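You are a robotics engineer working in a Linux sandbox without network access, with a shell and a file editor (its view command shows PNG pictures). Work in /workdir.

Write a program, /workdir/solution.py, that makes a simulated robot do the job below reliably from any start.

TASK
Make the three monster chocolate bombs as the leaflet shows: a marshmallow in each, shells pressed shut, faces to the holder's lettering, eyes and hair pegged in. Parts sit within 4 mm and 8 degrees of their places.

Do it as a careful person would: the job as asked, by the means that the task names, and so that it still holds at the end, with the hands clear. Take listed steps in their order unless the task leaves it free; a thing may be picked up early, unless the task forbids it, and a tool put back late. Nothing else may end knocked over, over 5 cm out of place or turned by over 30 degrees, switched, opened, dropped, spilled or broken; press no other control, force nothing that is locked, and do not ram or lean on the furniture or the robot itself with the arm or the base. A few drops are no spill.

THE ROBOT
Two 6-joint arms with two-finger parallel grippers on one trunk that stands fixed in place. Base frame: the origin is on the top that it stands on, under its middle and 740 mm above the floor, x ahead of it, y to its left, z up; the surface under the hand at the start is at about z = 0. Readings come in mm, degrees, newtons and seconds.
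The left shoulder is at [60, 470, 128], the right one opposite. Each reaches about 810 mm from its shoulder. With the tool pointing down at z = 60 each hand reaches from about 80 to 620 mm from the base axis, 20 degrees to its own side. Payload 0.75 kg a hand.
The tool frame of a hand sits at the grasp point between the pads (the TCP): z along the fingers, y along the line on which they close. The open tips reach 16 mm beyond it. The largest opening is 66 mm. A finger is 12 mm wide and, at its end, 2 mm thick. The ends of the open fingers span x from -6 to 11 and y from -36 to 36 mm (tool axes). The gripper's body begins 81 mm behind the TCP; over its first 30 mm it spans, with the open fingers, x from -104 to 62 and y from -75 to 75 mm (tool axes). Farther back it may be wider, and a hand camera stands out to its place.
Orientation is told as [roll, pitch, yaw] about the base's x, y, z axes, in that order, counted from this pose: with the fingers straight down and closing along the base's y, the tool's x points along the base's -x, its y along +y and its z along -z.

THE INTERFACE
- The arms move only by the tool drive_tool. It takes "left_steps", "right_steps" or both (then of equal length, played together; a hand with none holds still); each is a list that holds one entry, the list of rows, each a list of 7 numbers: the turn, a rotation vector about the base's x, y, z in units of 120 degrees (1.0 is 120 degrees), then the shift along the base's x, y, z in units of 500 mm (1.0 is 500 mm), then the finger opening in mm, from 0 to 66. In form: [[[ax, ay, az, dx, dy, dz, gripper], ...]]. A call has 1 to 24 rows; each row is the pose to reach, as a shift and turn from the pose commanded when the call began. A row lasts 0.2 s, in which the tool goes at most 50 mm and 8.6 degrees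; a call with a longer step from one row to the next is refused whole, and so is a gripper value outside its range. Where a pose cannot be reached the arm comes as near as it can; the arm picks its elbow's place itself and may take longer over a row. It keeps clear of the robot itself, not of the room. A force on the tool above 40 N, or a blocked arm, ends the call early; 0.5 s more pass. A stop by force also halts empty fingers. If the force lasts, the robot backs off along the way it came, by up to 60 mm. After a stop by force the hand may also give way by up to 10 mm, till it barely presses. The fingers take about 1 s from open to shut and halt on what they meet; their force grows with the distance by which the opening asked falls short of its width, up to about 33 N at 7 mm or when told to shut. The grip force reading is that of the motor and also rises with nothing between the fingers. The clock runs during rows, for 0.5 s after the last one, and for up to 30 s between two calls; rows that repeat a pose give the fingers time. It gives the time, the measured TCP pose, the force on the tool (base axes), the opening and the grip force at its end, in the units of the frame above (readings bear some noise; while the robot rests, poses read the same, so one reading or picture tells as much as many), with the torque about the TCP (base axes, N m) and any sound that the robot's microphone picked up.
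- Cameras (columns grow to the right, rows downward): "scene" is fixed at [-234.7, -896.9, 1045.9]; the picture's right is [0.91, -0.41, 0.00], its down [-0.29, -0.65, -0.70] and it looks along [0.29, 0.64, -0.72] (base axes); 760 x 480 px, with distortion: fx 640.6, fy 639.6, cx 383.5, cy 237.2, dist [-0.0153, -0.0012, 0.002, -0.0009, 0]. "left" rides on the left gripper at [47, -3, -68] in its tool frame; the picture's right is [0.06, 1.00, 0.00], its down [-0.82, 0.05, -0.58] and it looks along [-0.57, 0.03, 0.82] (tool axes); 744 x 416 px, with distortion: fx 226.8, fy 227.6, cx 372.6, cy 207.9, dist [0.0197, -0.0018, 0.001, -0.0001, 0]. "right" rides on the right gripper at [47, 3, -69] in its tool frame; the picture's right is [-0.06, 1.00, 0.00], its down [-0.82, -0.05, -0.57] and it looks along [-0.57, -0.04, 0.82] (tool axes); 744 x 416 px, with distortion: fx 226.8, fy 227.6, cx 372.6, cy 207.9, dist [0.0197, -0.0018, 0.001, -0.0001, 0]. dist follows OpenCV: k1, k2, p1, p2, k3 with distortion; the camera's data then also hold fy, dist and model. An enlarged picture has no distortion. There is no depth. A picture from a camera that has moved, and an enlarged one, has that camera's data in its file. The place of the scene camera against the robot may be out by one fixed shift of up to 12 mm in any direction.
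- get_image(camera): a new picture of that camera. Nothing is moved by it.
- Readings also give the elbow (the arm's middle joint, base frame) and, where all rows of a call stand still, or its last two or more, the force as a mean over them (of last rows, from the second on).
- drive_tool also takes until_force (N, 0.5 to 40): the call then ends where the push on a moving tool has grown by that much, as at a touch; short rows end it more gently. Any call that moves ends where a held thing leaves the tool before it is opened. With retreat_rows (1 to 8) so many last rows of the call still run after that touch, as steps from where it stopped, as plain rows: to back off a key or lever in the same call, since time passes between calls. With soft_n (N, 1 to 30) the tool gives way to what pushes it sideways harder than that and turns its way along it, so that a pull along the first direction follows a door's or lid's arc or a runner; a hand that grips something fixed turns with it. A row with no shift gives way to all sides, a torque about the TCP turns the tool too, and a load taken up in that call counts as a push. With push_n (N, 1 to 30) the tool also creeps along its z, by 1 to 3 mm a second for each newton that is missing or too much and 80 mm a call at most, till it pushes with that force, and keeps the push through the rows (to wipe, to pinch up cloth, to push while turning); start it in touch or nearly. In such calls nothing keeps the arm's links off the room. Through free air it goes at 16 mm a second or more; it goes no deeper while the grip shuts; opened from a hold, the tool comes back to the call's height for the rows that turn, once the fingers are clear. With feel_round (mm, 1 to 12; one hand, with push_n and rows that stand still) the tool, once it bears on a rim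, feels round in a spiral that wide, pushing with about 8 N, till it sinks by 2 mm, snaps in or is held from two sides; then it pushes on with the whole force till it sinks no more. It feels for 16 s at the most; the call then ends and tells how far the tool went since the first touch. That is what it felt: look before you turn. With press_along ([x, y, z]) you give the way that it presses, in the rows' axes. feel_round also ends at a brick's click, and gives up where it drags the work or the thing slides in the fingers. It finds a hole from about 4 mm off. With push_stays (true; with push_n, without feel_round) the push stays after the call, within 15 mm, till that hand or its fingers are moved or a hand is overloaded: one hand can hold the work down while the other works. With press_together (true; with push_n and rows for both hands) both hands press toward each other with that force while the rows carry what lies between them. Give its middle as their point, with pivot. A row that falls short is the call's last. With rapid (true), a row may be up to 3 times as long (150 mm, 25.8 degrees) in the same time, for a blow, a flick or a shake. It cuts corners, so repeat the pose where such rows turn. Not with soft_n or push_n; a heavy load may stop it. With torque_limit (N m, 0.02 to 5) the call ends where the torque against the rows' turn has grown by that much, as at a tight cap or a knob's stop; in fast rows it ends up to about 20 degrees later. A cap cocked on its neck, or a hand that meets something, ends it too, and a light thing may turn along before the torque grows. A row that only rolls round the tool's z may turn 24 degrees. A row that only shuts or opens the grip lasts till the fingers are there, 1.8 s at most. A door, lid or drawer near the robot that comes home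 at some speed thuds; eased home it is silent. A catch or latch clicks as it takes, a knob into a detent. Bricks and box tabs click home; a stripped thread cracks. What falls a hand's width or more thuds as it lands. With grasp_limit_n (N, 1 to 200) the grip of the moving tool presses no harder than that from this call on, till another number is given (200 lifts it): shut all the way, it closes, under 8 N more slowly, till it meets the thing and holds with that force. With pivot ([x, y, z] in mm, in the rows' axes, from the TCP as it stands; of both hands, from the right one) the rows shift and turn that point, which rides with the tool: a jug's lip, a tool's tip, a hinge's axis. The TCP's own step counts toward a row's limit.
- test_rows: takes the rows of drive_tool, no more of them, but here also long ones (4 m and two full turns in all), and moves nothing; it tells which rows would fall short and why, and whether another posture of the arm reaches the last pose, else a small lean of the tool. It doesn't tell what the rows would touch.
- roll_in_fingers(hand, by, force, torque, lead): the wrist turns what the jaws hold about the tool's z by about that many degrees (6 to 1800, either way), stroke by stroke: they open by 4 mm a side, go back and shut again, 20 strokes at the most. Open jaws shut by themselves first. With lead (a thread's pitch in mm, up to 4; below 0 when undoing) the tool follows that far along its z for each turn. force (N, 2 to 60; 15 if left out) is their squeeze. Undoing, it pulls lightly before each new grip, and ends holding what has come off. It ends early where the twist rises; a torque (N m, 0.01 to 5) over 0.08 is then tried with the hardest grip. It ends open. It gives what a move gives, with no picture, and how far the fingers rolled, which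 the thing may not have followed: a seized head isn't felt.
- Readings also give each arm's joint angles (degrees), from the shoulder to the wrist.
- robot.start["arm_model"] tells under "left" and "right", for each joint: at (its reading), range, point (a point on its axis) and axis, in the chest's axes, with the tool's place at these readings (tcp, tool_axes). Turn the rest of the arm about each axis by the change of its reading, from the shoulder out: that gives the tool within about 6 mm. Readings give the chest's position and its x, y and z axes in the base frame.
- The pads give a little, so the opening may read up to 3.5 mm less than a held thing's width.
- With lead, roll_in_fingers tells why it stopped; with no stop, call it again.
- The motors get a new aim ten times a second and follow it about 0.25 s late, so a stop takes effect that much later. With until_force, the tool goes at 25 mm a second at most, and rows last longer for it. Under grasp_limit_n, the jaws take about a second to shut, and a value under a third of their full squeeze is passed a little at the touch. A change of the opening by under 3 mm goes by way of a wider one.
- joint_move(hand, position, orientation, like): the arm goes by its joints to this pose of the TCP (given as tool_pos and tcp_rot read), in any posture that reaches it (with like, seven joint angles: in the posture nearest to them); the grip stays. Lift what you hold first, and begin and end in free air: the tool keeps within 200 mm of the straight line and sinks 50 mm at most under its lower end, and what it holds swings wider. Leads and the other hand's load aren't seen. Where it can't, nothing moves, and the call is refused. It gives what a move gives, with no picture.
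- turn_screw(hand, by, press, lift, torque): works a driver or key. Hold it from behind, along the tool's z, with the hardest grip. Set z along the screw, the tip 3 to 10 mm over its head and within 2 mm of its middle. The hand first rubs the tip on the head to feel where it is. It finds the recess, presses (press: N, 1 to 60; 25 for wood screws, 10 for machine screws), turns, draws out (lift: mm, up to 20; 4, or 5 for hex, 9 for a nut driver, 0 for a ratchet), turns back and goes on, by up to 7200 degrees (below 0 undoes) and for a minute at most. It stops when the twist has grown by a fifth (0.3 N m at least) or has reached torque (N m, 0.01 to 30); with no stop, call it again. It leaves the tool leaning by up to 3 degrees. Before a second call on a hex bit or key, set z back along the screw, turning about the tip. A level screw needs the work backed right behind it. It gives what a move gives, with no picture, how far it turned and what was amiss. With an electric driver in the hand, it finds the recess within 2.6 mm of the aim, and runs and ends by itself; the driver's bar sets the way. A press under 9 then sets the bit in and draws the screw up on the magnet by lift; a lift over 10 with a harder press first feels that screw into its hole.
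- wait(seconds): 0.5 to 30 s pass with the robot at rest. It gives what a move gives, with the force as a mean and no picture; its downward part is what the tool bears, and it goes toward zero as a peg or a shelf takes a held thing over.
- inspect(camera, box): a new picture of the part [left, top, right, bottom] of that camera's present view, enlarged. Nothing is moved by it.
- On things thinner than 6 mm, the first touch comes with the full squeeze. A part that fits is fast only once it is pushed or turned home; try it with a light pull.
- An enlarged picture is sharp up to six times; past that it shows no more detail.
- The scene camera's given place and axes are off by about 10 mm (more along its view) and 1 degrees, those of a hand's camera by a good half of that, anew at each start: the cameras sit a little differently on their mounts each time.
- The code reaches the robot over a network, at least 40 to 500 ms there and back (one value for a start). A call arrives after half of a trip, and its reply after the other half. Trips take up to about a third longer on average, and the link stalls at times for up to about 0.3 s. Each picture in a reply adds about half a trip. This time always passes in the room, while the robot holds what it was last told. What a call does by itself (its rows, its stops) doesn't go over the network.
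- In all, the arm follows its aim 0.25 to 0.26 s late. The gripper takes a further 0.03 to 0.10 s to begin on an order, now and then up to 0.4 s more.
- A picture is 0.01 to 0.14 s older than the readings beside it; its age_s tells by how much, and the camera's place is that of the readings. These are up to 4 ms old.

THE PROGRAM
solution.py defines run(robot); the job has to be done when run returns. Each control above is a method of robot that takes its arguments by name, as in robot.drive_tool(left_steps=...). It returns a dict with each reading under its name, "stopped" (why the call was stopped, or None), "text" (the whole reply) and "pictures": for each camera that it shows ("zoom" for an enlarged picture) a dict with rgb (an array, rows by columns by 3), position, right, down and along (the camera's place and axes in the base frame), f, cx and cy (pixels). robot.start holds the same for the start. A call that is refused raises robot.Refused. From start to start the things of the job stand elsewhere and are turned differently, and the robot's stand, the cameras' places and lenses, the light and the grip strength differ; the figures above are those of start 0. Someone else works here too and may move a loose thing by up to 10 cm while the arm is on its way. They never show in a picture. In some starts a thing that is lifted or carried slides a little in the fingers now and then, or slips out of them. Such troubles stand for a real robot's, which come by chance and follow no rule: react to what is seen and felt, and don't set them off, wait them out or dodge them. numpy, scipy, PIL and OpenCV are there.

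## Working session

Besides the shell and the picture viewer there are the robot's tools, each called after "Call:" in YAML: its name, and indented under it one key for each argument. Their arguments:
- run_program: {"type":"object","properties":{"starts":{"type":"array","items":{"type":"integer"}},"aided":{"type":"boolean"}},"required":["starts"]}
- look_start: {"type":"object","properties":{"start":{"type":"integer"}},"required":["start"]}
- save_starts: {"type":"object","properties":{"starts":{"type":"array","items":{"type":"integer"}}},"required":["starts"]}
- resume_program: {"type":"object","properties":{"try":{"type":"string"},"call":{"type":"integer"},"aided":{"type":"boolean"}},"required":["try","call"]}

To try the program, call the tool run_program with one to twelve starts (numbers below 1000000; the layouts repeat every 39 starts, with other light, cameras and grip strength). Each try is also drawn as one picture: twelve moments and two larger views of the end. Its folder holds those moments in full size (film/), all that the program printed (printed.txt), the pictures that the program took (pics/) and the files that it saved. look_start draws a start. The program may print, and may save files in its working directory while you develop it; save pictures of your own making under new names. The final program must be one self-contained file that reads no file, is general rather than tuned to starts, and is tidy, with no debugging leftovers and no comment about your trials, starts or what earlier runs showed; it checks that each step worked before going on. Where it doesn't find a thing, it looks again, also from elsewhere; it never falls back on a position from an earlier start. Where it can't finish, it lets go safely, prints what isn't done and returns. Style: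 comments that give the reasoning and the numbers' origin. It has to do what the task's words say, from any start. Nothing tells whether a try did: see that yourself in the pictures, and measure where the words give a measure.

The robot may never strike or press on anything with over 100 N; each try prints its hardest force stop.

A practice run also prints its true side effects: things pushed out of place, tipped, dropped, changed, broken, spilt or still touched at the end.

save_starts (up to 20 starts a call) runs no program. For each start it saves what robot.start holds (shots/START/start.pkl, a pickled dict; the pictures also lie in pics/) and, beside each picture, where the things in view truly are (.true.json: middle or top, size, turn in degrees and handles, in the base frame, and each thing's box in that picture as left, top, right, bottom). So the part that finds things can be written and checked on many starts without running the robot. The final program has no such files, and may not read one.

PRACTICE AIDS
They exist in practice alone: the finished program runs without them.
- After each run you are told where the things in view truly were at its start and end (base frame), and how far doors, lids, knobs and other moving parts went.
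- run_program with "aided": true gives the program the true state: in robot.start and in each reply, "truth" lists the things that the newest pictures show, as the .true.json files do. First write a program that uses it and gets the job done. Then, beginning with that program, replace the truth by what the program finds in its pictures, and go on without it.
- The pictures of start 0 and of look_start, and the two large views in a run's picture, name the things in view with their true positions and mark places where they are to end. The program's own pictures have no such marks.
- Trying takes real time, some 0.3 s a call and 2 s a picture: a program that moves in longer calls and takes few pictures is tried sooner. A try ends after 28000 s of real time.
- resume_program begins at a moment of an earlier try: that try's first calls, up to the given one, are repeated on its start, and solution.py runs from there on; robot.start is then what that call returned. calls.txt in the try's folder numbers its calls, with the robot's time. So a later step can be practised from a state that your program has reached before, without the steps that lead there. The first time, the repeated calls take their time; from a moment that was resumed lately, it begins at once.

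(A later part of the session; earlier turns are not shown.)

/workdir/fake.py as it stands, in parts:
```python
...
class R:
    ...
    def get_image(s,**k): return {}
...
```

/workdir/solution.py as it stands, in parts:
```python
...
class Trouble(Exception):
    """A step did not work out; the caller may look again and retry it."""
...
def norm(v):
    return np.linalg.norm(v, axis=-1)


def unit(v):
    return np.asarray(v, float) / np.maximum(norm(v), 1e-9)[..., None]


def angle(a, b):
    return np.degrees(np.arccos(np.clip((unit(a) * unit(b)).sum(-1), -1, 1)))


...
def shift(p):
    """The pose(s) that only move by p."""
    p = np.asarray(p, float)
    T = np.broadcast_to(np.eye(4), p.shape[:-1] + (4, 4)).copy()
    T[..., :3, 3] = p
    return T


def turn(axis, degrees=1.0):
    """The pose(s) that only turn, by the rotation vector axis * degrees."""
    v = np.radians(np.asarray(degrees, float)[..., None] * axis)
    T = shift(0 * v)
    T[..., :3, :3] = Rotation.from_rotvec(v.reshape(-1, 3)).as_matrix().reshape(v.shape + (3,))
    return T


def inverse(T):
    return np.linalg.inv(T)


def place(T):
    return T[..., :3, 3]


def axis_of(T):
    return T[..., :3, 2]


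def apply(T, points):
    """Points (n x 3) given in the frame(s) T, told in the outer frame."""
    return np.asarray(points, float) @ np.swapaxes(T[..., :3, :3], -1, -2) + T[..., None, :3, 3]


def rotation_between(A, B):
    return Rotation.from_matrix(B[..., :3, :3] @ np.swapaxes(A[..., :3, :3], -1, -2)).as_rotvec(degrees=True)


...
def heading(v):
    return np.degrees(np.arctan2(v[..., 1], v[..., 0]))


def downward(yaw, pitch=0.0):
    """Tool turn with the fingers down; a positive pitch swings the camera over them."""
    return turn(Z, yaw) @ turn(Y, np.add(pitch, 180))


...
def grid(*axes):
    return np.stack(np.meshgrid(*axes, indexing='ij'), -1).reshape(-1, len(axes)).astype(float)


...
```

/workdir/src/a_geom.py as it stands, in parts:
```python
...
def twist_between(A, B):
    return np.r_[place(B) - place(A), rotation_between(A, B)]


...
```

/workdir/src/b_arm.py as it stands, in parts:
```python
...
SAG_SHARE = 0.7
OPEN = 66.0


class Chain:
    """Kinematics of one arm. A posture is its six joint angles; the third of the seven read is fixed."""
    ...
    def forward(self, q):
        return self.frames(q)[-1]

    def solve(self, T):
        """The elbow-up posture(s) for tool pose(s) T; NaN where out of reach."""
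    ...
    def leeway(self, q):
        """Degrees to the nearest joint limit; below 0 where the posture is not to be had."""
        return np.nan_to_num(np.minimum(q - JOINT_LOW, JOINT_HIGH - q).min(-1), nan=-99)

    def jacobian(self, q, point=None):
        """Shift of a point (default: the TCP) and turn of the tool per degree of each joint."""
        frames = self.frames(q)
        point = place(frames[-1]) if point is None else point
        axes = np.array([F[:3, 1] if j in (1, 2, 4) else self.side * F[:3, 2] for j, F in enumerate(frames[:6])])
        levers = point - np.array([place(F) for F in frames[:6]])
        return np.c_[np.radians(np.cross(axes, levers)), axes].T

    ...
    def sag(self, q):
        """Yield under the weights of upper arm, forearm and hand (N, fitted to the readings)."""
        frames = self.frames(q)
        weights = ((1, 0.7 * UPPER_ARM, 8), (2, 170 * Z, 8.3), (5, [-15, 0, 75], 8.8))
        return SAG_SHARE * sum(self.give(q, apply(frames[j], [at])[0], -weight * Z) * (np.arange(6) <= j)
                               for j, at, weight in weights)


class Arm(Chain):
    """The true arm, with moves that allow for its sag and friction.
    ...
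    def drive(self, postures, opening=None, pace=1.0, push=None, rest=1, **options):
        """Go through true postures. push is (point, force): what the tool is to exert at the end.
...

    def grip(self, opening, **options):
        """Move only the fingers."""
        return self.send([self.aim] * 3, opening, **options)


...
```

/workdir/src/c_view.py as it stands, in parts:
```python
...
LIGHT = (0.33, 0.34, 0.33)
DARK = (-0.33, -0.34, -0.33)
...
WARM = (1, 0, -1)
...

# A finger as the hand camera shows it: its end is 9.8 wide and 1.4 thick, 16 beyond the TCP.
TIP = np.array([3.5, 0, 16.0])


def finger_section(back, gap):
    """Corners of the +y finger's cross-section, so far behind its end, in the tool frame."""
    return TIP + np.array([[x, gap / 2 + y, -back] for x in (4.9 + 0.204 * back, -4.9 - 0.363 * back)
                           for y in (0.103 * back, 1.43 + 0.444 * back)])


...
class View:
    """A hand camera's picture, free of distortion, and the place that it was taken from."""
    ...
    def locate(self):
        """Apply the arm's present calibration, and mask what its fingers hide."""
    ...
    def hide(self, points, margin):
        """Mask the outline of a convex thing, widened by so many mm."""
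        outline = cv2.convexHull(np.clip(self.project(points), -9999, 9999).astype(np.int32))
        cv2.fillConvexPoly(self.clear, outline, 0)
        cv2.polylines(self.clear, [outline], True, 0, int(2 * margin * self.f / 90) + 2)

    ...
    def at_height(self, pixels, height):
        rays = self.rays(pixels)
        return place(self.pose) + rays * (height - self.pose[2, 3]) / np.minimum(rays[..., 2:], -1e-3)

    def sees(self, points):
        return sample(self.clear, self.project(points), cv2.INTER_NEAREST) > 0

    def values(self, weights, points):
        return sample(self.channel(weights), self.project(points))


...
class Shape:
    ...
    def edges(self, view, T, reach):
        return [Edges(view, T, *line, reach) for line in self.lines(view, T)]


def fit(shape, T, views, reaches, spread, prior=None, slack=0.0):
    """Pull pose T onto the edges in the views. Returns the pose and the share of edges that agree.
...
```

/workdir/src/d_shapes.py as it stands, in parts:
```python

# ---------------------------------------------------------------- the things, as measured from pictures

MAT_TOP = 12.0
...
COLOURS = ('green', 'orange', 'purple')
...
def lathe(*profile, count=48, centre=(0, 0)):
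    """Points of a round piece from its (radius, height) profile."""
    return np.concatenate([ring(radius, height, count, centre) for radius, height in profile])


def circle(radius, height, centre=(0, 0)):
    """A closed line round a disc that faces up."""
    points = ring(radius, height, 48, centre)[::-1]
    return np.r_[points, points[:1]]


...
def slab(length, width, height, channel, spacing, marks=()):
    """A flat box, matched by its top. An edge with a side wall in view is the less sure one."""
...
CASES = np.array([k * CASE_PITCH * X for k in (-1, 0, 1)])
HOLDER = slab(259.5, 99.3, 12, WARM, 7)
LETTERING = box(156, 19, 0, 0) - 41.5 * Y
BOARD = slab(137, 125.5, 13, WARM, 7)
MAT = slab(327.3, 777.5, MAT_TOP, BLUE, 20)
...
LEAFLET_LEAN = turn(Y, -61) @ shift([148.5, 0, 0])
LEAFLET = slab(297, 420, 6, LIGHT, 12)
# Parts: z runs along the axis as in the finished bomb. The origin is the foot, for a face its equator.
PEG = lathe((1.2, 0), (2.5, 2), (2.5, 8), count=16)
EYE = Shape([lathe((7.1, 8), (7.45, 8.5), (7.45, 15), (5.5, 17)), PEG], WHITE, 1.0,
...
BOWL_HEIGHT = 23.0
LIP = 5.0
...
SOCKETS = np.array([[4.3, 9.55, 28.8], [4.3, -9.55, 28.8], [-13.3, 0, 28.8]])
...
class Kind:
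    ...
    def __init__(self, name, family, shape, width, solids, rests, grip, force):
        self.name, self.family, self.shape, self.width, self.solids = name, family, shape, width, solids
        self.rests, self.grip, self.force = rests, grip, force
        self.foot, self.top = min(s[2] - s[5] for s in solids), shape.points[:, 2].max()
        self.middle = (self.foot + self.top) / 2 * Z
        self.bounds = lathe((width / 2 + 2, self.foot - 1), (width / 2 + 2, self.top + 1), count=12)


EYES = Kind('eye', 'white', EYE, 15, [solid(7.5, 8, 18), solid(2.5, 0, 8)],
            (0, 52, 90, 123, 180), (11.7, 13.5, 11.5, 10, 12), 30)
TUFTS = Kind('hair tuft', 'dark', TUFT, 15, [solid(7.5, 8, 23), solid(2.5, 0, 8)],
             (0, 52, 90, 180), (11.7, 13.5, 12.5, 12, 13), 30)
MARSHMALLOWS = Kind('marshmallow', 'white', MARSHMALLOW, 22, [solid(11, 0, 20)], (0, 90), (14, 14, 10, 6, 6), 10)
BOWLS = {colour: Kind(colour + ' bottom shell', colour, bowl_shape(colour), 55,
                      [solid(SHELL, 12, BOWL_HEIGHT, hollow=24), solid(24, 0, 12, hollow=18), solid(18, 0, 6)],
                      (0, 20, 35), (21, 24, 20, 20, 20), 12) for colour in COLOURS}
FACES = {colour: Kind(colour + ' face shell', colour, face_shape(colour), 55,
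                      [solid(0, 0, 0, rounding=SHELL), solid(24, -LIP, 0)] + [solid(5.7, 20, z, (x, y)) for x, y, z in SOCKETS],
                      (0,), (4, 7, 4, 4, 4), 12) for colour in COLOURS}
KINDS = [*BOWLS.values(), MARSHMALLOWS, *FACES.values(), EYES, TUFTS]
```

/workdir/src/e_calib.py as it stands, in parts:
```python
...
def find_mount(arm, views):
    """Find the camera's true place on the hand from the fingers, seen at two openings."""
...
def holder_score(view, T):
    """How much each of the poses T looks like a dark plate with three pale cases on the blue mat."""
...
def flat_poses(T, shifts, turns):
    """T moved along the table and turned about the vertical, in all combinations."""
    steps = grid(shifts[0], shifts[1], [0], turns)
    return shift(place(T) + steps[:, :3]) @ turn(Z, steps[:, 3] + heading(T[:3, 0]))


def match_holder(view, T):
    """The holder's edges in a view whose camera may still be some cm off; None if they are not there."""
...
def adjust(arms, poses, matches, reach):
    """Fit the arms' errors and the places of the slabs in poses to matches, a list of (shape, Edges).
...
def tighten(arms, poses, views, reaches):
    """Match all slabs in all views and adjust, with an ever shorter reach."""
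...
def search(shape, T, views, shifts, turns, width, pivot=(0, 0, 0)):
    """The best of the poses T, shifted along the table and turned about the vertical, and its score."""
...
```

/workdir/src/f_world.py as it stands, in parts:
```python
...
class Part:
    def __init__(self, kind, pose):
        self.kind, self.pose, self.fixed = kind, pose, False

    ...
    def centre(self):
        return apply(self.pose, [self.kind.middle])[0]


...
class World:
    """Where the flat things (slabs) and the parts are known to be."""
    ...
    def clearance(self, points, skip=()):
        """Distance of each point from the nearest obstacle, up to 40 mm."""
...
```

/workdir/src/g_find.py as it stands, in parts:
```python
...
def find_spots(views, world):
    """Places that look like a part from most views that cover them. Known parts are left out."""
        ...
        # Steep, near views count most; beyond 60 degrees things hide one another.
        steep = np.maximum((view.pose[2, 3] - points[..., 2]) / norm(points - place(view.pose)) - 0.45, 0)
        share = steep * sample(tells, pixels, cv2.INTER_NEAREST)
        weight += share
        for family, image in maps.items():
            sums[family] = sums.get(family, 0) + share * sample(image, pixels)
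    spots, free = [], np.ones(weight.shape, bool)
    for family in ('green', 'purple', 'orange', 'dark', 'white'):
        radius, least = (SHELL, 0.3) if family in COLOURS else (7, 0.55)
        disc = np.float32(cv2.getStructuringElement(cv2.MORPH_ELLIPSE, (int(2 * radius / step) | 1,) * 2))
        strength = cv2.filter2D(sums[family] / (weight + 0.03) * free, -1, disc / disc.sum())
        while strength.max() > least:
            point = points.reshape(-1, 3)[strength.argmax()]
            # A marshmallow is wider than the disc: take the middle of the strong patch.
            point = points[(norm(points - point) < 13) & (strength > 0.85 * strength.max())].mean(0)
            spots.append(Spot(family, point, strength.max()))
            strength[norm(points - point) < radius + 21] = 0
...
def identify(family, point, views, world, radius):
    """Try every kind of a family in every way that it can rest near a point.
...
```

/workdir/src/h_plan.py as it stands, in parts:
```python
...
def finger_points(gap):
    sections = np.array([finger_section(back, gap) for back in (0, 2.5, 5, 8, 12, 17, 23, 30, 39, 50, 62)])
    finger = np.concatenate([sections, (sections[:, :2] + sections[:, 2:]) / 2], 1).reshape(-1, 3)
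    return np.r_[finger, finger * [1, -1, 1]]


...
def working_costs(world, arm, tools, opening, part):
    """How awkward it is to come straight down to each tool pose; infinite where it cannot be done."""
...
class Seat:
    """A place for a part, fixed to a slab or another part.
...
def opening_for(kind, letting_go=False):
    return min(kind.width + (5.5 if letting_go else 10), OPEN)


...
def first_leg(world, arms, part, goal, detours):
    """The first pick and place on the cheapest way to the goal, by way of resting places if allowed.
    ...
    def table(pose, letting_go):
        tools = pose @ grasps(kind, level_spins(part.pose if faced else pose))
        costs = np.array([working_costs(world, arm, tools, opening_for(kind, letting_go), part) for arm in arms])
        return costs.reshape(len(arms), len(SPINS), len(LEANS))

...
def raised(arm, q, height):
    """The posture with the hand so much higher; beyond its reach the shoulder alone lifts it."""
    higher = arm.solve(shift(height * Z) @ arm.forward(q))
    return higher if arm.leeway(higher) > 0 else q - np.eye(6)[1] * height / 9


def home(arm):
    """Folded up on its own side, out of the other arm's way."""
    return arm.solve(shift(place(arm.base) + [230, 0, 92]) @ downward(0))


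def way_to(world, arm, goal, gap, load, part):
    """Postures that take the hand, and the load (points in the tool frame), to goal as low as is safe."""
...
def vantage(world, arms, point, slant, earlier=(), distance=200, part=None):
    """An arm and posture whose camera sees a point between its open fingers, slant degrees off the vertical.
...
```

```bash
cd /workdir && python3 - <<'E'
p='src/d_shapes.py'; s=open(p).read()
s=s.replace("BOARD = slab(137, 125.5, 13, WARM, 7)","BOARD_HOLES = grid([-48.2, 0, 48.2], [-42, 0, 42], [0])\nBOARD = slab(137, 125.5, 13, WARM, 7, [(circle(2.5, 0, hole), DARK, 1.0, Z) for hole in BOARD_HOLES])")
s=s.replace("PEG = lathe(","PEG_LENGTH = 8.0\nPEG = lathe(")
open(p,'w').write(s)
p='src/g_find.py'; s=open(p).read()
s=s.replace("else (7, 0.55)","else (7, 0.35 if family == 'white' else 0.6)")
open(p,'w').write(s)
p='src/b_arm.py'; s=open(p).read()
s=s.replace('''    def grip(self''','''    def posture_for(self, T, still):
        """The posture for tool pose T with some joints left as they are.

        The other joints make up for them at the fingertips, at the price of a slight turn.
        """
        q = self.solve(T)
        if self.leeway(q) < -4:
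            raise Trouble('out of the ' + self.hand + " arm's reach")
        still = np.isin(np.arange(6), still) & (abs(self.joints - q) < 0.8)
        J = self.jacobian(q, apply(T, [TIP])[0]) * np.array([1, 1, 1, 0.3, 0.3, 0.3])[:, None]
        change = np.where(still, self.joints - q, 0)
        change[~still] = np.linalg.lstsq(J[:, ~still], -J @ change, rcond=None)[0]
        return q + change

    def miss(self, T):
        return apply(T, [TIP])[0] - apply(self.pose, [TIP])[0]

    def descend(self, T, tolerance, opening=None):
        """Come down onto a pose in ever shorter steps, each making good the last one's error.

        Turning a joint back costs twice its friction and is inexact, so the waist is left alone
        after the first step and the light wrist does the last sideways millimetre.
        """
        for height, still, pace in ((13, [], 0.5), (4, [0, 5], 0.15), (0, [0, 5], 0.1)):
            if not self.drive([self.posture_for(shift(height * Z) @ T, still)], opening, pace):
                raise Trouble('the hand met something on its way down')
        for _ in range(4):
            miss = self.miss(T)
            if norm(miss[:2]) < tolerance and -0.8 < miss[2] < 1.2:
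                return
            self.drive([self.posture_for(T, [0, 1, 2, 5] if abs(miss @ axis_of(T)) < 0.7 else [0, 5])], pace=0.1)

    def grip(self''')
s=s.replace("OPEN = 66.0\n","OPEN = 66.0\n# The middle of the fingers' ends in the tool frame, as the hand camera shows them.\nTIP = np.array([3.5, 0, 16.0])\n")
open(p,'w').write(s)
p='src/c_view.py'; s=open(p).read()
s=s.replace("""# A finger as the hand camera shows it: its end is 9.8 wide and 1.4 thick, 16 beyond the TCP.
TIP = np.array([3.5, 0, 16.0])

""","")
s=s.replace('''so far behind its end, in the tool frame."""''','''so far behind its 9.8 x 1.4 end, in the tool frame."""''')
open(p,'w').write(s)
E
cat > src/i_job.py <<'E'


# ---------------------------------------------------------------- the job

# Survey poses of each arm: bearing from straight ahead toward the middle, reach, height, pitch, spin.
# Together they show all the table that the arms can reach, from well above everything on it.
SURVEY = [(70, 490, 200, 0, 0), (80, 350, 215, 5, 0), (75, 210, 215, 10, 0), (15, 210, 215, 10, 0),
          (40, 320, 215, 0, 0), (5, 370, 215, 0, 0), (38, 450, 200, -8, 0), (50, 380, 180, -30, -30)]
# Views of the holder from unlike postures tell the joints' errors apart: spin, pitch.
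HOLDER_VIEWS = [(0, 0), (-85, -5), (85, 5), (0, -30), (40, 20), (-150, 20)]
WANTED = {kind: {EYES: 6, TUFTS: 3, MARSHMALLOWS: 3}.get(kind, 1) for kind in KINDS}


class Job:
    def __init__(self, robot):
        self.robot, self.world = robot, World()
        self.arms = [Arm(robot, 'left'), Arm(robot, 'right')]
        self.held = None

    # ------------------------------------------------------------ looking

    def look(self, arm, points=None):
        """A new view from this hand; with points, enlarged to just hold them."""
        if points is None:
            return View(self.robot.get_image(camera=arm.hand)['pictures'][arm.hand], arm)
        lens = self.robot.start['pictures'][arm.hand]
        size = np.array(lens['rgb'].shape[1::-1])
        local = apply(inverse(arm.pose @ arm.mount), points)
        pixels = local[:, :2] / np.maximum(local[:, 2:], 10) * lens['f'] + [lens['cx'], lens['cy']]
        half = size / 2 * np.clip((np.ptp(pixels, axis=0) / size).max(), 1 / 6, 1)
        middle = np.clip((pixels.min(0) + pixels.max(0)) / 2, half, size - half)
        frame = [int(round(edge)) for edge in (*(middle - half), *(middle + half))]
        return View(self.robot.inspect(camera=arm.hand, box=frame)['pictures']['zoom'], arm)

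    def look_at_fingers(self, arm):
        views = []
        for opening in (16, OPEN):
            arm.grip(opening)
            views.append(self.look(arm, grid([-22, 30], [-62, 62], [12])))
        return views

    def scan(self, arm):
        """Wide views of this arm's side of the table."""
        self.park(self.other(arm))
        views = []
        for bearing, reach, height, pitch, spin in SURVEY:
            above = place(arm.base) * [1, 1, 0] + reach * turn(Z, arm.side * bearing)[:3, 0] + height * Z
            goal = arm.solve(shift(above) @ downward(arm.side * (bearing + spin), pitch))
            if HOLDER in self.world.slabs and LEAFLET in self.world.slabs:
                self.travel(arm, goal, OPEN)
            else:
                arm.drive([goal], OPEN)
            views.append(self.look(arm))
            yield views[-1]

    def circle_holder(self, arm, centre):
        self.park(self.other(arm))
        outward, views = unit((centre - place(arm.base)) * [1, 1, 0]), []
        for spin, pitch in HOLDER_VIEWS:
            turned = downward(heading(outward) + arm.side * spin, pitch)
            camera = turned @ arm.mount
            # 210 mm off, with the holder in the upper part of the picture, clear of the fingers.
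            above = centre - 210 * unit(axis_of(camera) - 0.35 * camera[:3, 1]) - place(camera)
            postures = arm.solve(shift(above - np.arange(30, 200, 20)[:, None] * outward) @ turned)
            for q in postures[arm.leeway(postures) > 0][:1]:
                arm.drive([raised(arm, arm.joints, 30), raised(arm, q, 30), q])
                views.append(self.look(arm))
        return views

    def calibrate(self):
        """Find the cameras' mounts, the arms' errors and the slabs. Returns the wide views taken."""
        views, slabs = [], self.world.slabs
        for arm in self.arms:
            fingers, agreement = [], 0
            for view in self.scan(arm):
                views.append(view)
                # The dark fingers show best against the pale table; go on till they match well.
                if agreement < 0.6 and view.sees(view.at_height(view.centre[None], 0)).all():
                    fingers = fingers[-2:] + self.look_at_fingers(arm)
                    agreement = find_mount(arm, fingers) * (len(fingers) > 2)
        for view in views:
            view.locate()
        poses = flat_poses(shift([300, 0, MAT_TOP + HOLDER.size[2]]), [np.arange(-150, 151, 12), np.arange(-264, 265, 12)],
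                           np.arange(0, 180, 7.5))
        holder = poses[np.argmax(sum(np.maximum(holder_score(view, poses), 0) ** 2 for view in views))]
        for arm in self.arms[::-1]:
            views += self.circle_holder(arm, place(holder))
        matches = [(HOLDER, edges) for edges in (match_holder(view, holder) for view in views) if edges]
        if any(sum(edges.view.arm is arm for _, edges in matches) < 3 for arm in self.arms):
            raise Trouble('the holder is not to be found')
        slabs[HOLDER] = holder
        for reach in (20, 6, 2):
            adjust(self.arms, slabs, matches, reach)
        tighten(self.arms, slabs, views, (3, 2))
        few, fine = views[::2], [np.arange(-10, 11, 2.5)] * 2
        mat, _ = search(MAT, shift([300, 0, MAT_TOP]), few, [np.arange(-90, 91, 10)] * 2, np.arange(-12, 13, 2), 8)
        slabs[MAT], _ = search(MAT, mat, few, fine, np.arange(-2, 2.1, 0.5), 2.5)
        board, _ = search(BOARD, slabs[MAT] @ shift(BOARD.size[2] * Z), few,
                          [np.arange(-120, 121, 10), np.arange(-340, 341, 10)], np.arange(-90, 90, 10), 8)
        slabs[BOARD], _ = search(BOARD, board, few, fine, grid([0, 90], np.arange(-9, 10, 3)).sum(1), 2.5)
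        tighten(self.arms, slabs, views, (6, 4, 2.5, 1.5))
        slabs[LEAFLET], _ = search(LEAFLET, slabs[MAT] @ shift([MAT.size[0] / 2, 0, -6]) @ LEAFLET_LEAN, few,
                                   [np.arange(0, 81, 4), np.arange(-100, 101, 4)], [-3, 0, 3], 4)
        slabs[HOLDER] = lettering_forward(slabs[HOLDER], views)
        return views

    def examine(self, spot):
        """Look closely at a spot and return the part that is there, if any."""
        shell, views = spot.family in COLOURS, []
        frame = spot.point + grid(*[np.array([-1, 1]) * (32 if shell else 17)] * 3)
        for _ in range(3):
            # Only a slanting view shows which way up a tuft is; a face shows best from above.
            arm, posture = vantage(self.world, self.arms, spot.point, 25 if shell else 54, views)
            self.travel(arm, posture, OPEN)
            views.append(self.look(arm, frame))
            results = identify(spot.family, spot.point, views, self.world, 15 if shell else 10.5)
            score, kind, pose = results[0]
            rivals = [other for other, sort, T in results if sort is not kind or angle(axis_of(T), axis_of(pose)) > 20]
            good = score > kind.usual - 0.2
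            if good and score > max(rivals + [0]) + 0.15 / len(views) and (score > kind.usual - 0.08 or len(views) > 1):
                break
            if score < kind.usual - 0.35 and len(views) > 1:
                break
        part = Part(kind, pose, views)
        twice = any(norm(part.centre - other.centre) < 0.3 * (kind.width + other.kind.width) for other in self.world.parts)
        return part if good and not twice else None

    def lacking(self, family):
        return sum(WANTED[kind] - sum(part.kind is kind for part in self.world.parts) for kind in KINDS if kind.family == family)

    def take_stock(self, views):
        """Examine the spots that these wide views show, till no part is lacking or no spot is left."""
        world, tried = self.world, []
        while True:
            spots = [spot for spot in find_spots(views, world)
                     if all(spot.family != old.family or norm(spot.point - old.point) > 7 for old in tried)]
            world.spots = [spot for k, spot in enumerate(spots)
                           if sum(other.family == spot.family for other in spots[:k]) < self.lacking(spot.family)]
            if not world.spots:
                return
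            while world.spots:
                hands = np.array([place(arm.pose) for arm in self.arms if not self.parked(arm)] or [np.zeros(3)])
                world.spots.sort(key=lambda spot: -norm(hands - spot.point).min())
                tried.append(world.spots.pop())
                part = self.examine(tried[-1])
                if part:
                    world.parts.append(part)

    def search_near(self, point):
        """Look for lacking parts round a point, from several sides."""
        views = []
        for _ in range(3):
            arm, posture = vantage(self.world, self.arms, point, 20, views, 270)
            self.travel(arm, posture, OPEN)
            views.append(self.look(arm))
        self.take_stock(views)

    # ------------------------------------------------------------ moving

    def other(self, arm):
        return self.arms[1 - self.arms.index(arm)]

    def parked(self, arm):
        return abs(arm.joints - home(arm)).max() < 8

    def park(self, arm):
        if self.parked(arm):
            return
        if LEAFLET in self.world.slabs:
            arm.drive(way_to(self.world, arm, home(arm), arm.gap, np.zeros((0, 3)), None))
        else:
            arm.drive([home(arm)])

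    def travel(self, arm, goal, opening=None, part=None):
        """Take a hand to a posture, the other one being out of the way. part is no obstacle."""
        self.park(self.other(arm))
        load = apply(self.held.hold, self.held.kind.bounds) if self.held else np.zeros((0, 3))
        way = way_to(self.world, arm, goal, max(arm.gap, opening or 0), load, part)
        if not arm.drive(way, opening, 0.7 if self.held else 1.0):
            raise Trouble('the move was stopped')

    def rise(self, arm, height=HOVER):
        """Go straight up, slowly at first, while the fingers are still beside something."""
        start = arm.joints
        return arm.drive([raised(arm, start, height * share) for share in (0.3, 0.6, 1)], pace=0.3)

    # ------------------------------------------------------------ picking and placing

    def pick(self, leg):
        """Take a part as planned, having looked once more where it is."""
        part, arm, kind = leg.part, leg.arm, leg.part.kind
        self.travel(arm, arm.solve(shift(HOVER * Z) @ part.pose @ leg.grasp), opening_for(kind), part)
        view = self.look(arm, apply(part.pose, kind.bounds * 1.35))
        tool = part.pose @ leg.grasp
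        if not follow(part, view, self.world):
            self.world.parts.remove(part)
            raise Trouble('the ' + kind.name + ' is no longer where it was', part.centre)
        tool = part.pose @ leg.grasp
        arm.descend(tool, 1.0)
        arm.grip(0, grasp_limit_n=kind.force)
        part.hold = inverse(arm.pose) @ part.pose
        part.hold[1, 3] -= apply(part.hold, [kind.middle])[0, 1]
        if not -5.5 < arm.gap - kind.width < 2:
            arm.grip(opening_for(kind))
            self.rise(arm)
            self.world.parts.remove(part)
            raise Trouble('the fingers did not close on the ' + kind.name + ' as they should', part.centre)
        self.held = part
        if not self.rise(arm):
            raise Trouble('the ' + kind.name + ' did not come along', part.centre)

    def tool_for(self, arm, seat):
        """The best tool pose that puts the held part on its seat."""
        part = self.held
        spins = [0] if part.kind in FACES.values() else np.arange(0, 360, 7.5)
        poses = seat.pose @ turn(Z, spins + heading(seat.pose[2, :3]) * (len(spins) > 1) - heading(part.hold[1, :3]) * (len(spins) > 1) + 90 * (len(spins) > 1))
        tools = poses @ inverse(part.hold)
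        costs = working_costs(self.world, arm, tools, opening_for(part.kind, True), part)
        costs += norm(rotation_between(arm.pose, tools)) / 100
        if not np.isfinite(costs.min()):
            raise Trouble('the ' + part.kind.name + ' cannot be put in place as it is held')
        return tools[costs.argmin()]

    def stand_off(self, arm, tool, seat):
        """A posture above a tool pose and drawn back, so that the camera sees past the held part."""
        back = unit(tool[:3, 0] * [1, 1, 0]) * (self.held.kind.width / 2 + 8)
        tools = shift((HOVER + seat.entry - 6) * Z - np.array([1, 0.5, 0])[:, None] * back) @ tool
        postures = arm.solve(tools)
        points = np.r_[HAND_BODY, finger_points(arm.gap), apply(self.held.hold, self.held.kind.bounds)]
        able = (arm.leeway(postures) > 0) & (self.world.clearance(apply(tools, points), [self.held]).min(1) > 5)
        return postures[np.argmax(able) if able.any() else -1]

    def put(self, arm, seat):
        """Set the held part on a seat, having looked how it is held and where the seat is."""
        part, kind = self.held, self.held.kind
        posture = self.stand_off(arm, self.tool_for(arm, seat), seat)
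        self.travel(arm, posture, part=part)
        base = seat.base.kind.bounds if isinstance(seat.base, Part) else None
        around = apply(seat.base.pose, base) if base is not None else apply(seat.pose, kind.bounds * 1.5)
        view = self.look(arm, np.r_[apply(arm.pose @ part.hold, kind.bounds * 1.2), around])
        check_hold(part, view)
        view.hide(apply(view.tool @ part.hold, kind.shape.points), 1)
        check_seat(seat, view)
        tool = self.tool_for(arm, seat)
        arm.descend(shift((seat.entry + 2) * Z) @ tool, 0.5)
        point = apply(tool, [TIP])[0]
        if seat.entry > 2:
            arm.drive([arm.posture_for(shift(seat.entry / 2 * Z) @ tool, [0, 5])], pace=0.08, push=(point, 0 * Z))
        for share in (0, 0.5, 1) if seat.force > 3 else (1,):
            arm.drive([arm.posture_for(tool, [0, 5])], pace=0.08, push=(point, -share * seat.force * Z), rest=3)
        part.pose = arm.pose @ part.hold
        arm.drive([arm.joints], pace=0.2, push=(point, 0 * Z))
        arm.grip(opening_for(kind, True))
        self.held, part.views = None, []
        self.rise(arm)
        view = self.look(arm, np.r_[apply(part.pose, kind.bounds * 1.35), around])
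        if not follow(part, view, self.world):
            self.world.parts.remove(part)
            raise Trouble('the ' + kind.name + ' did not stay where it was put', part.centre)

    def plan(self, kind, goal):
        """The cheapest first leg for any loose part of this kind; detours only where they pay."""
        parts = [part for part in self.world.parts if part.kind is kind and not part.fixed]
        if not parts:
            raise Trouble('no ' + kind.name + ' is to be found')
        leg = min((first_leg(self.world, self.arms, part, goal, False) for part in parts), key=lambda leg: leg.cost)
        for part in sorted(parts, key=lambda part: part is not leg.part):
            if leg.cost > (7 if part is leg.part else 99):
                leg = first_leg(self.world, self.arms, part, goal, True)
        if not np.isfinite(leg.cost):
            raise Trouble('no way to take the ' + kind.name + ' to its place')
        return leg

    def deliver(self, kind, goal):
        """Bring a part of this kind to its seat, by as many legs and attempts as it takes."""
        for _ in range(8):
            try:
                leg = self.plan(kind, goal)
                self.pick(leg)
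                self.put(leg.arm, leg.seat)
                if leg.seat is goal:
                    leg.part.fixed = True
                    return leg.part
            except Trouble as trouble:
                self.recover(trouble)
        raise Trouble('the ' + kind.name + ' could not be put in place')

    def recover(self, trouble):
        if self.held or len(trouble.args) < 2:
            raise trouble
        self.search_near(trouble.args[1])

    def build(self):
        world = self.world
        self.take_stock(self.calibrate())
        bowls = [self.deliver(BOWLS[colour], Seat(world, HOLDER, shift(case + 0.5 * Z), 2, 3)) for colour, case in zip(COLOURS, CASES)]
        for bowl in bowls:
            self.deliver(MARSHMALLOWS, Seat(world, bowl, shift(6 * Z), 2, 3))
        faces = []
        for colour, bowl in zip(COLOURS, bowls):
            # A face's mouth goes toward the lettering, which is on the holder's -y side.
            bowl.pose = shift(place(bowl.pose)) @ turn(Z, heading(world.slabs[HOLDER][:3, 0]) - 90)
            faces.append(self.deliver(FACES[colour], Seat(world, bowl, shift(BOWL_HEIGHT * Z), LIP, 20)))
        for kind, sockets in ((EYES, SOCKETS[:2]), (TUFTS, SOCKETS[2:])):
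            for face in faces:
                for socket in sockets:
                    self.deliver(kind, Seat(world, face, shift(socket - PEG_LENGTH * Z), PEG_LENGTH, 16))


def run(robot):
    job = Job(robot)
    job.build()
    for arm in job.arms:
        job.park(arm)
E
cat >> src/g_find.py <<'E'


def spread_in(T, shifts, turns):
    """A covariance, in base axes, from spreads along and about the axes of frame T."""
    axes = np.kron(np.eye(2), T[:3, :3])
    return axes @ np.diag(np.square([*shifts, *turns])) @ axes.T


def follow(part, view, world):
    """Refit a part in a new close view. False if it is not there or lies differently."""
    kind, shell = part.kind, part.kind.width > 30
    T, _ = search(kind.shape, part.pose, [view], [np.arange(-4, 4.1, 1)] * 2, [0], 1.2)
    steady = abs(axis_of(T)[2]) > 0.998 and not shell
    spread = spread_in(T, [2, 2, 1.5], [2 if steady else 5] * 2 + [5 if kind in FACES.values() else 0.01])
    T, agreement = fit(kind.shape, T, [view], (2, 1.5, 1, 0.7), spread)
    if agreement > kind.usual - 0.25:
        part.pose = T
    return agreement > kind.usual - 0.25


def check_hold(part, view):
    """Refit how a part sits between the fingers, where it can only slide and turn along the pads."""
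    kind, T = part.kind, view.tool @ part.hold
    spread = spread_in(view.tool, [1.5, 0.4, 1.5], [1.5, 4, 2])
    T, agreement = fit(kind.shape, T, [view], (3, 2, 1.5, 1, 0.7), spread)
    part.hold = inverse(view.tool) @ T
    return agreement


def check_seat(seat, view):
    """Refit the thing that a seat belongs to."""
    if isinstance(seat.base, Part):
        base = seat.base
        spread = np.array([2, 2, 1.5, 1, 1, 3 if base.kind in FACES.values() else 0.01])
        base.pose, agreement = fit(base.kind.shape, base.pose, [view], (3, 2, 1.5, 1, 0.7), spread)
        return agreement
    if seat.base is BOARD:
        slabs = seat.world.slabs
        slabs[BOARD], agreement = fit(BOARD, slabs[BOARD], [view], (2, 1.5, 1, 0.7), np.array([1.5, 1.5, 0.5, 0.01, 0.01, 0.3]))
        return agreement
    return 1.0
E
python3 - <<'E'
p='/workdir/src/e_calib.py'; s=open(p).read()
s+='''

def lettering_forward(T, views):
    """The holder's pose, turned round if need be so that its white lettering lies on the -y side."""
    strips = apply(T @ turn(Z, [0, 180]), grid(np.arange(-72, 73, 2), np.arange(-47, -36, 2), [0]))
    lead = 0
    for view in views:
        shown = view.sees(strips).all(0) * (angle(place(view.pose) - place(T), Z) < 35)
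        lead += np.subtract(*view.values(LIGHT, strips))[shown].sum()
    return T if lead > 0 else T @ turn(Z, 180)
'''
open(p,'w').write(s)
p='/workdir/src/f_world.py'; s=open(p).read()
s=s.replace("""    def __init__(self, kind, pose):
        self.kind, self.pose, self.fixed = kind, pose, False""","""    def __init__(self, kind, pose, views=()):
        self.kind, self.pose, self.views, self.fixed = kind, pose, list(views), False""")
open(p,'w').write(s)
p='/workdir/src/d_shapes.py'; s=open(p).read()
s=s.replace("        self.rests, self.grip, self.force = rests, grip, force\n","        self.rests, self.grip, self.force = rests, grip, force\n        self.usual = {'white': 0.92, 'dark': 0.68}.get(family, 0.85)\n")
open(p,'w').write(s)
E
cat > src/dev_log.py <<'E'


# ================= development only =================
import pickle, time, traceback, functools
np.set_printoptions(precision=2, suppress=True, linewidth=220)
class Tap:
    def __init__(s, robot):
        s.robot = robot; s.start = robot.start; s.Refused = robot.Refused; s.f = open('log.pkl', 'wb'); s.notes = open('notes.txt', 'w')
        s.n = 0; s.clock = robot.start.get('clock', 0); s.t0 = time.time(); s.job = None; s.heard = []
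    def say(s, *a): print(f'[{s.n} {s.clock:.0f}s]', *a, file=s.notes, flush=True)
    def dump(s, **k): pickle.dump(dict(k, n=s.n), s.f); s.f.flush()
    def __getattr__(s, name):
        def call(**k):
            r = getattr(s.robot, name)(**k); s.n += 1; s.clock = r.get('clock', s.clock)
            if r.get('stopped'): s.say('STOPPED', r['stopped'][:200])
            more = [l for l in r.get('text', '').split('\n') if l and name == 'drive_tool' and not l.startswith(('left_', 'right_', 'chest', 'clock', 'left joints', 'right joints', 'stops so', 'truth', 'stopped'))]
            if more: s.say('TEXT', [m[:200] for m in more])
            return r
        return call
def desc(T): return f'{place(T).round(1)} tilt {angle(axis_of(T), Z):.1f}@{heading(axis_of(T)):.0f} yaw {heading(T[:3, 0]):.0f}'
def spy(owner, name, after=None, before=None):
    old = owner[name] if isinstance(owner, dict) else getattr(owner, name, None)
    if old is None: return
    def new(*a, **k):
        b = before(*a, **k) if before else None
        r = old(*a, **k)
        if after: after(r, b, *a, **k)
        return r
    owner.__setitem__(name, new) if isinstance(owner, dict) else setattr(owner, name, new)
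def state(job):
    W = job.world
    return dict(slabs={k: W.slabs.get(globals()[k]) for k in ('HOLDER', 'MAT', 'BOARD', 'LEAFLET')}, parts=[(p.kind.name, p.pose, p.fixed) for p in W.parts],
                arms=[(a.zero_error, a.base, a.mount, a.told_mount, a.finger_mount, a.aim, a.bias, a.opening) for a in job.arms], held=job.held and (W.parts.index(job.held), job.held.hold))
real_run = run
def run(robot):
    rb = Tap(robot); say = rb.say; G = globals()
    def on_look(v, b, job, arm, points=None):
        v.n = rb.n; rb.dump(what='view', hand=arm.hand, jpg=cv2.imencode('.jpg', v.rgb[..., ::-1], [1, 93, cv2.IMWRITE_JPEG_SAMPLING_FACTOR, cv2.IMWRITE_JPEG_SAMPLING_FACTOR_444])[1], f=v.f, centre=v.centre, read=v.read, gap=v.gap, zoom=points is not None, state=state(job))
    spy(Job, 'look', on_look)
    def on_drive(r, b, arm, postures, opening=None, pace=1.0, push=None, **k):
        rb.dump(what='drive', hand=arm.hand, before=b, goal=postures[-1] - arm.zero_error, aim=arm.aim, read=arm.read, sag=arm.sag(arm.read), pace=pace, push=push, force=arm.force, bias=arm.bias, ok=r)
        if push is not None: say('   push', (push[1][2]).round(1), 'miss', arm.miss(arm.forward(postures[-1])), 'tip z', apply(arm.pose, [TIP])[0, 2].round(1), 'F', arm.force.round(1), 'gap', arm.gap)
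    spy(Arm, 'drive', on_drive, lambda arm, *a, **k: (arm.read, arm.aim))
    spy(Arm, 'descend', lambda r, b, arm, T, *a, **k: say('   descend', rb.n - b, 'miss', arm.miss(T), 'rot', norm(rotation_between(arm.pose, T)).round(1), 'F', arm.force.round(1)), lambda *a, **k: rb.n)
    spy(Arm, 'grip', lambda r, b, arm, o, **k: say('   grip', o, arm.gap))
    spy(G, 'find_mount', lambda r, b, arm, v: say('mount', arm.hand, round(r, 2), place(arm.mount) - place(arm.told_mount)))
    spy(Job, 'calibrate', lambda r, b, job: say('calibrated', [a.zero_error for a in job.arms], *[desc(T) for T in job.world.slabs.values()]))
    spy(G, 'find_spots', lambda r, b, *a, **k: say('spots', *[f'{s.family}{s.point[:2].astype(int)}{s.strength:.2f}' for s in r]))
    def on_id(r, b, family, point, views, *a):
        say(' id', family, point.round(), len(views), *[f'{k.name}/{angle(axis_of(T), Z):.0f}:{s:.2f}' for s, k, T in r[:3]]); rb.dump(what='identify', family=family, point=point, views=[v.n for v in views], result=[(s, k.name, T) for s, k, T in r])
    spy(G, 'identify', on_id)
    spy(Job, 'examine', lambda r, b, job, spot: say('  ->', r and r.kind.name, r and r.centre.round(1), r and desc(r.pose).split('] ')[1]))
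    def on_fit(r, b, shape, T, views, *a, **k): rb.fit = r[1]; rb.last = (shape, r[0], views)
    spy(G, 'fit', on_fit)
    def mark(what, kind, T0, T, view): rb.dump(what=what, kind=kind, prior=T0, pose=T, view=view.n, score=rb.fit)
    def on_follow(r, b, part, view, *a, **k): say('   follow', r, round(rb.fit, 2), 'moved', twist_between(b, part.pose), desc(part.pose)); mark('follow', part.kind.name, b, part.pose, view)
    spy(G, 'follow', on_follow, lambda part, *a, **k: part.pose)
    def on_hold(r, b, part, view): say('   hold', round(rb.fit, 2), 'moved', twist_between(b, part.hold)); mark('hold', part.kind.name, view.tool @ b, view.tool @ part.hold, view)
    spy(G, 'check_hold', on_hold, lambda part, *a: part.hold)
    def on_seat(r, b, seat, view):
        say('   seat', round(r, 2), 'moved', twist_between(b, seat.pose), desc(seat.pose))
        if isinstance(seat.base, Part): mark('seat', seat.base.kind.name, b @ inverse(seat.offset), seat.base.pose, view)
    spy(G, 'check_seat', on_seat, lambda seat, *a: seat.pose)
    def on_plan(leg, b, job, kind, goal):
        T = leg.part.pose @ leg.grasp
        say('PLAN', kind.name, leg.part.centre.round(), f'tilt {angle(axis_of(leg.part.pose), Z):.0f} cost {leg.cost:.1f}', leg.arm.hand, f'lean {angle(axis_of(T), -Z):.0f}', 'to goal' if leg.seat is goal else 'via', desc(leg.seat.pose), f'{time.process_time() - b:.1f}s')
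    spy(Job, 'plan', on_plan, lambda *a: time.process_time())
    spy(Job, 'recover', None, lambda job, t: say('TROUBLE', *t.args))
    try:
        real_run(rb)
    except Exception:
        say('CRASH', traceback.format_exc()[-1500:]); print('CRASH', traceback.format_exc()[-300:])
    say('END', f'{time.time() - rb.t0:.0f}s real, {time.process_time():.0f}s cpu')
E
cat > mk.sh <<'E'
#!/bin/bash
cd /workdir; cat src/[a-z]_*.py $([ "$1" = final ] || echo src/dev_log.py) $2 > solution.py; python3 -c "import ast;ast.parse(open('solution.py').read())"; wc -l solution.py
E
chmod +x mk.sh; ./mk.sh; python3 show.py 1 4 6 7 9 21 23 24 | cut -c1-60
```

```text
1621 solution.py
1 case holder [328, 23, 26] y18 t0; green bottom [122, 154, 
4 case holder [290, 8, 26] y-90 t0; green bottom [455, 369, 
6 case holder [290, 8, 26] y-90 t0; green bottom [194, 110, 
7 case holder [220, 100, 26] y5 t0; green bottom [493, 321, 
9 case holder [272, 20, 26] y95 t0; green bottom [249, 315, 
21 case holder [290, 8, 26] y-90 t0; green bottom [314, 185,
23 case holder [290, 8, 26] y-90 t0; green bottom [263, 229,
24 case holder [295, -13, 26] y11 t0; green bottom [275, 241
```

Call:
run_program:
  starts: [4,9]

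```text
start 4: the program ran to its end; ended at 128 s after 79 calls; force stops 0; side effects: none; picture: runs/014_start4/film.png
truly, at the start (base frame, mm): case holder middle [290.0, 8.0, 26.0], turned -90.0 degrees; green bottom shell middle [455.0, 369.0, 24.0], turned -115.0 degrees; large marshmallow middle [386.0, -237.0, 22.0], turned 104.0 degrees; pegged candy eye middle [198.0, -139.0, 21.0], turned 35.0 degrees; pegged candy eye middle [177.0, 26.0, 21.0], turned 100.0 degrees; hair tuft middle [147.0, -71.0, 24.0], turned 29.0 degrees; orange bottom shell middle [414.0, 26.0, 24.0], turned 36.0 degrees; large marshmallow middle [315.0, -318.0, 22.0], turned 81.0 degrees; pegged candy eye middle [221.0, -365.0, 21.0], turned 179.0 degrees; pegged candy eye middle [442.0, -239.0, 21.0], turned 132.0 degrees; hair tuft middle [165.0, -108.0, 24.0], turned -175.0 degrees; purple bottom shell middle [381.0, 284.0, 24.0], turned 173.0 degrees; large marshmallow middle [392.0, -127.0, 22.0], turned 43.0 degrees; pegged candy eye middle [425.0, -46.0, 21.0], turned 45.0 degrees; pegged candy eye middle [378.0, -284.0, 21.0], turned -21.0 degrees; hair tuft middle [123.0, -244.0, 12.0], turned 156.0 degrees
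truly, at the end (base frame, mm): case holder middle [290.0, 8.0, 26.0], turned -90.0 degrees; large marshmallow middle [386.0, -237.0, 22.0], turned 104.0 degrees; pegged candy eye middle [198.0, -139.0, 21.0], turned 35.0 degrees; pegged candy eye middle [177.0, 26.0, 21.0], turned 100.0 degrees; hair tuft middle [147.0, -71.0, 24.0], turned 29.0 degrees; orange bottom shell middle [414.0, 26.0, 24.0], turned 36.0 degrees; large marshmallow middle [315.0, -318.0, 22.0], turned 81.0 degrees; pegged candy eye middle [221.0, -365.0, 21.0], turned 179.0 degrees; pegged candy eye middle [442.0, -239.0, 21.0], turned 132.0 degrees; hair tuft middle [165.0, -108.0, 24.0], turned -175.0 degrees; purple bottom shell middle [381.0, 284.0, 24.0], turned 173.0 degrees; large marshmallow middle [392.0, -127.0, 22.0], turned 43.0 degrees; pegged candy eye middle [425.0, -46.0, 21.0], turned 45.0 degrees; hair tuft middle [123.0, -244.0, 12.0], turned 156.0 degrees; green face shell middle [114.0, 144.0, 23.0], turned -127.0 degrees; orange face shell middle [271.0, 379.0, 29.0], turned 27.0 degrees
CRASH e 1529, in build
    self.take_stock(self.calibrate())
                    ~~~~~~~~~~~~~~^^
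  File "solution.py", line 1574, in new
    r = old(*a, **k)
  File "solution.py", line 1324, in calibrate
    raise Trouble('the holder is not to be found')
<run_path>.Trouble: the holder is not to be found

start 9: the program ran to its end; ended at 733 s after 415 calls; force stops 0; side effects: none; picture: runs/014_start9/film.png
truly, at the start (base frame, mm): case holder middle [272.0, 20.0, 26.0], turned 95.0 degrees; green bottom shell middle [249.0, 315.0, 24.0], turned -60.0 degrees; large marshmallow middle [360.0, -325.0, 22.0], turned -61.0 degrees; pegged candy eye middle [173.0, -131.0, 21.0], turned 64.0 degrees; pegged candy eye middle [169.0, -70.0, 21.0], turned -70.0 degrees; hair tuft middle [343.0, -150.0, 24.0], turned 5.0 degrees; orange bottom shell middle [387.0, 137.0, 24.0], turned -91.0 degrees; large marshmallow middle [437.0, -316.0, 22.0], turned 72.0 degrees; pegged candy eye middle [199.0, -371.0, 21.0], turned -89.0 degrees; pegged candy eye middle [113.0, 102.0, 9.0], turned 47.0 degrees; hair tuft middle [120.0, -5.0, 12.0], turned 8.0 degrees; purple bottom shell middle [106.0, 255.0, 12.0], turned -2.0 degrees; large marshmallow middle [448.0, -108.0, 22.0], turned -168.0 degrees; pegged candy eye middle [369.0, 45.0, 21.0], turned -159.0 degrees; pegged candy eye middle [176.0, -229.0, 21.0], turned 54.0 degrees; hair tuft middle [380.0, -90.0, 24.0], turned -97.0 degrees
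truly, at the end (base frame, mm): case holder middle [272.0, 20.0, 26.0], turned 95.0 degrees; green bottom shell middle [280.0, -65.0, 38.0], turned -62.0 degrees; large marshmallow middle [266.0, 102.0, 45.0], turned -91.0 degrees; pegged candy eye middle [173.0, -131.0, 21.0], turned 64.0 degrees; pegged candy eye middle [169.0, -70.0, 21.0], turned -70.0 degrees; hair tuft middle [343.0, -150.0, 24.0], turned 5.0 degrees; orange bottom shell middle [273.0, 19.0, 38.0], turned -86.0 degrees; pegged candy eye middle [113.0, 102.0, 9.0], turned 47.0 degrees; hair tuft middle [120.0, -5.0, 12.0], turned 8.0 degrees; purple bottom shell middle [265.0, 103.0, 38.0], turned 0.0 degrees; pegged candy eye middle [369.0, 45.0, 21.0], turned -159.0 degrees; pegged candy eye middle [176.0, -229.0, 21.0], turned 54.0 degrees; hair tuft middle [380.0, -90.0, 24.0], turned -97.0 degrees; green face shell middle [280.0, -65.0, 61.0], turned 95.0 degrees; orange face shell middle [274.0, 19.0, 61.0], turned 103.0 degrees; purple face shell middle [403.0, 252.0, 29.0], turned -153.0 degrees
CRASH  trouble
  File "solution.py", line 1512, in deliver
    leg = self.plan(kind, goal)
  File "solution.py", line 1574, in new
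    r = old(*a, **k)
  File "solution.py", line 1499, in plan
    raise Trouble('no ' + kind.name + ' is to be found')
<run_path>.Trouble: no orange face shell is to be found
```

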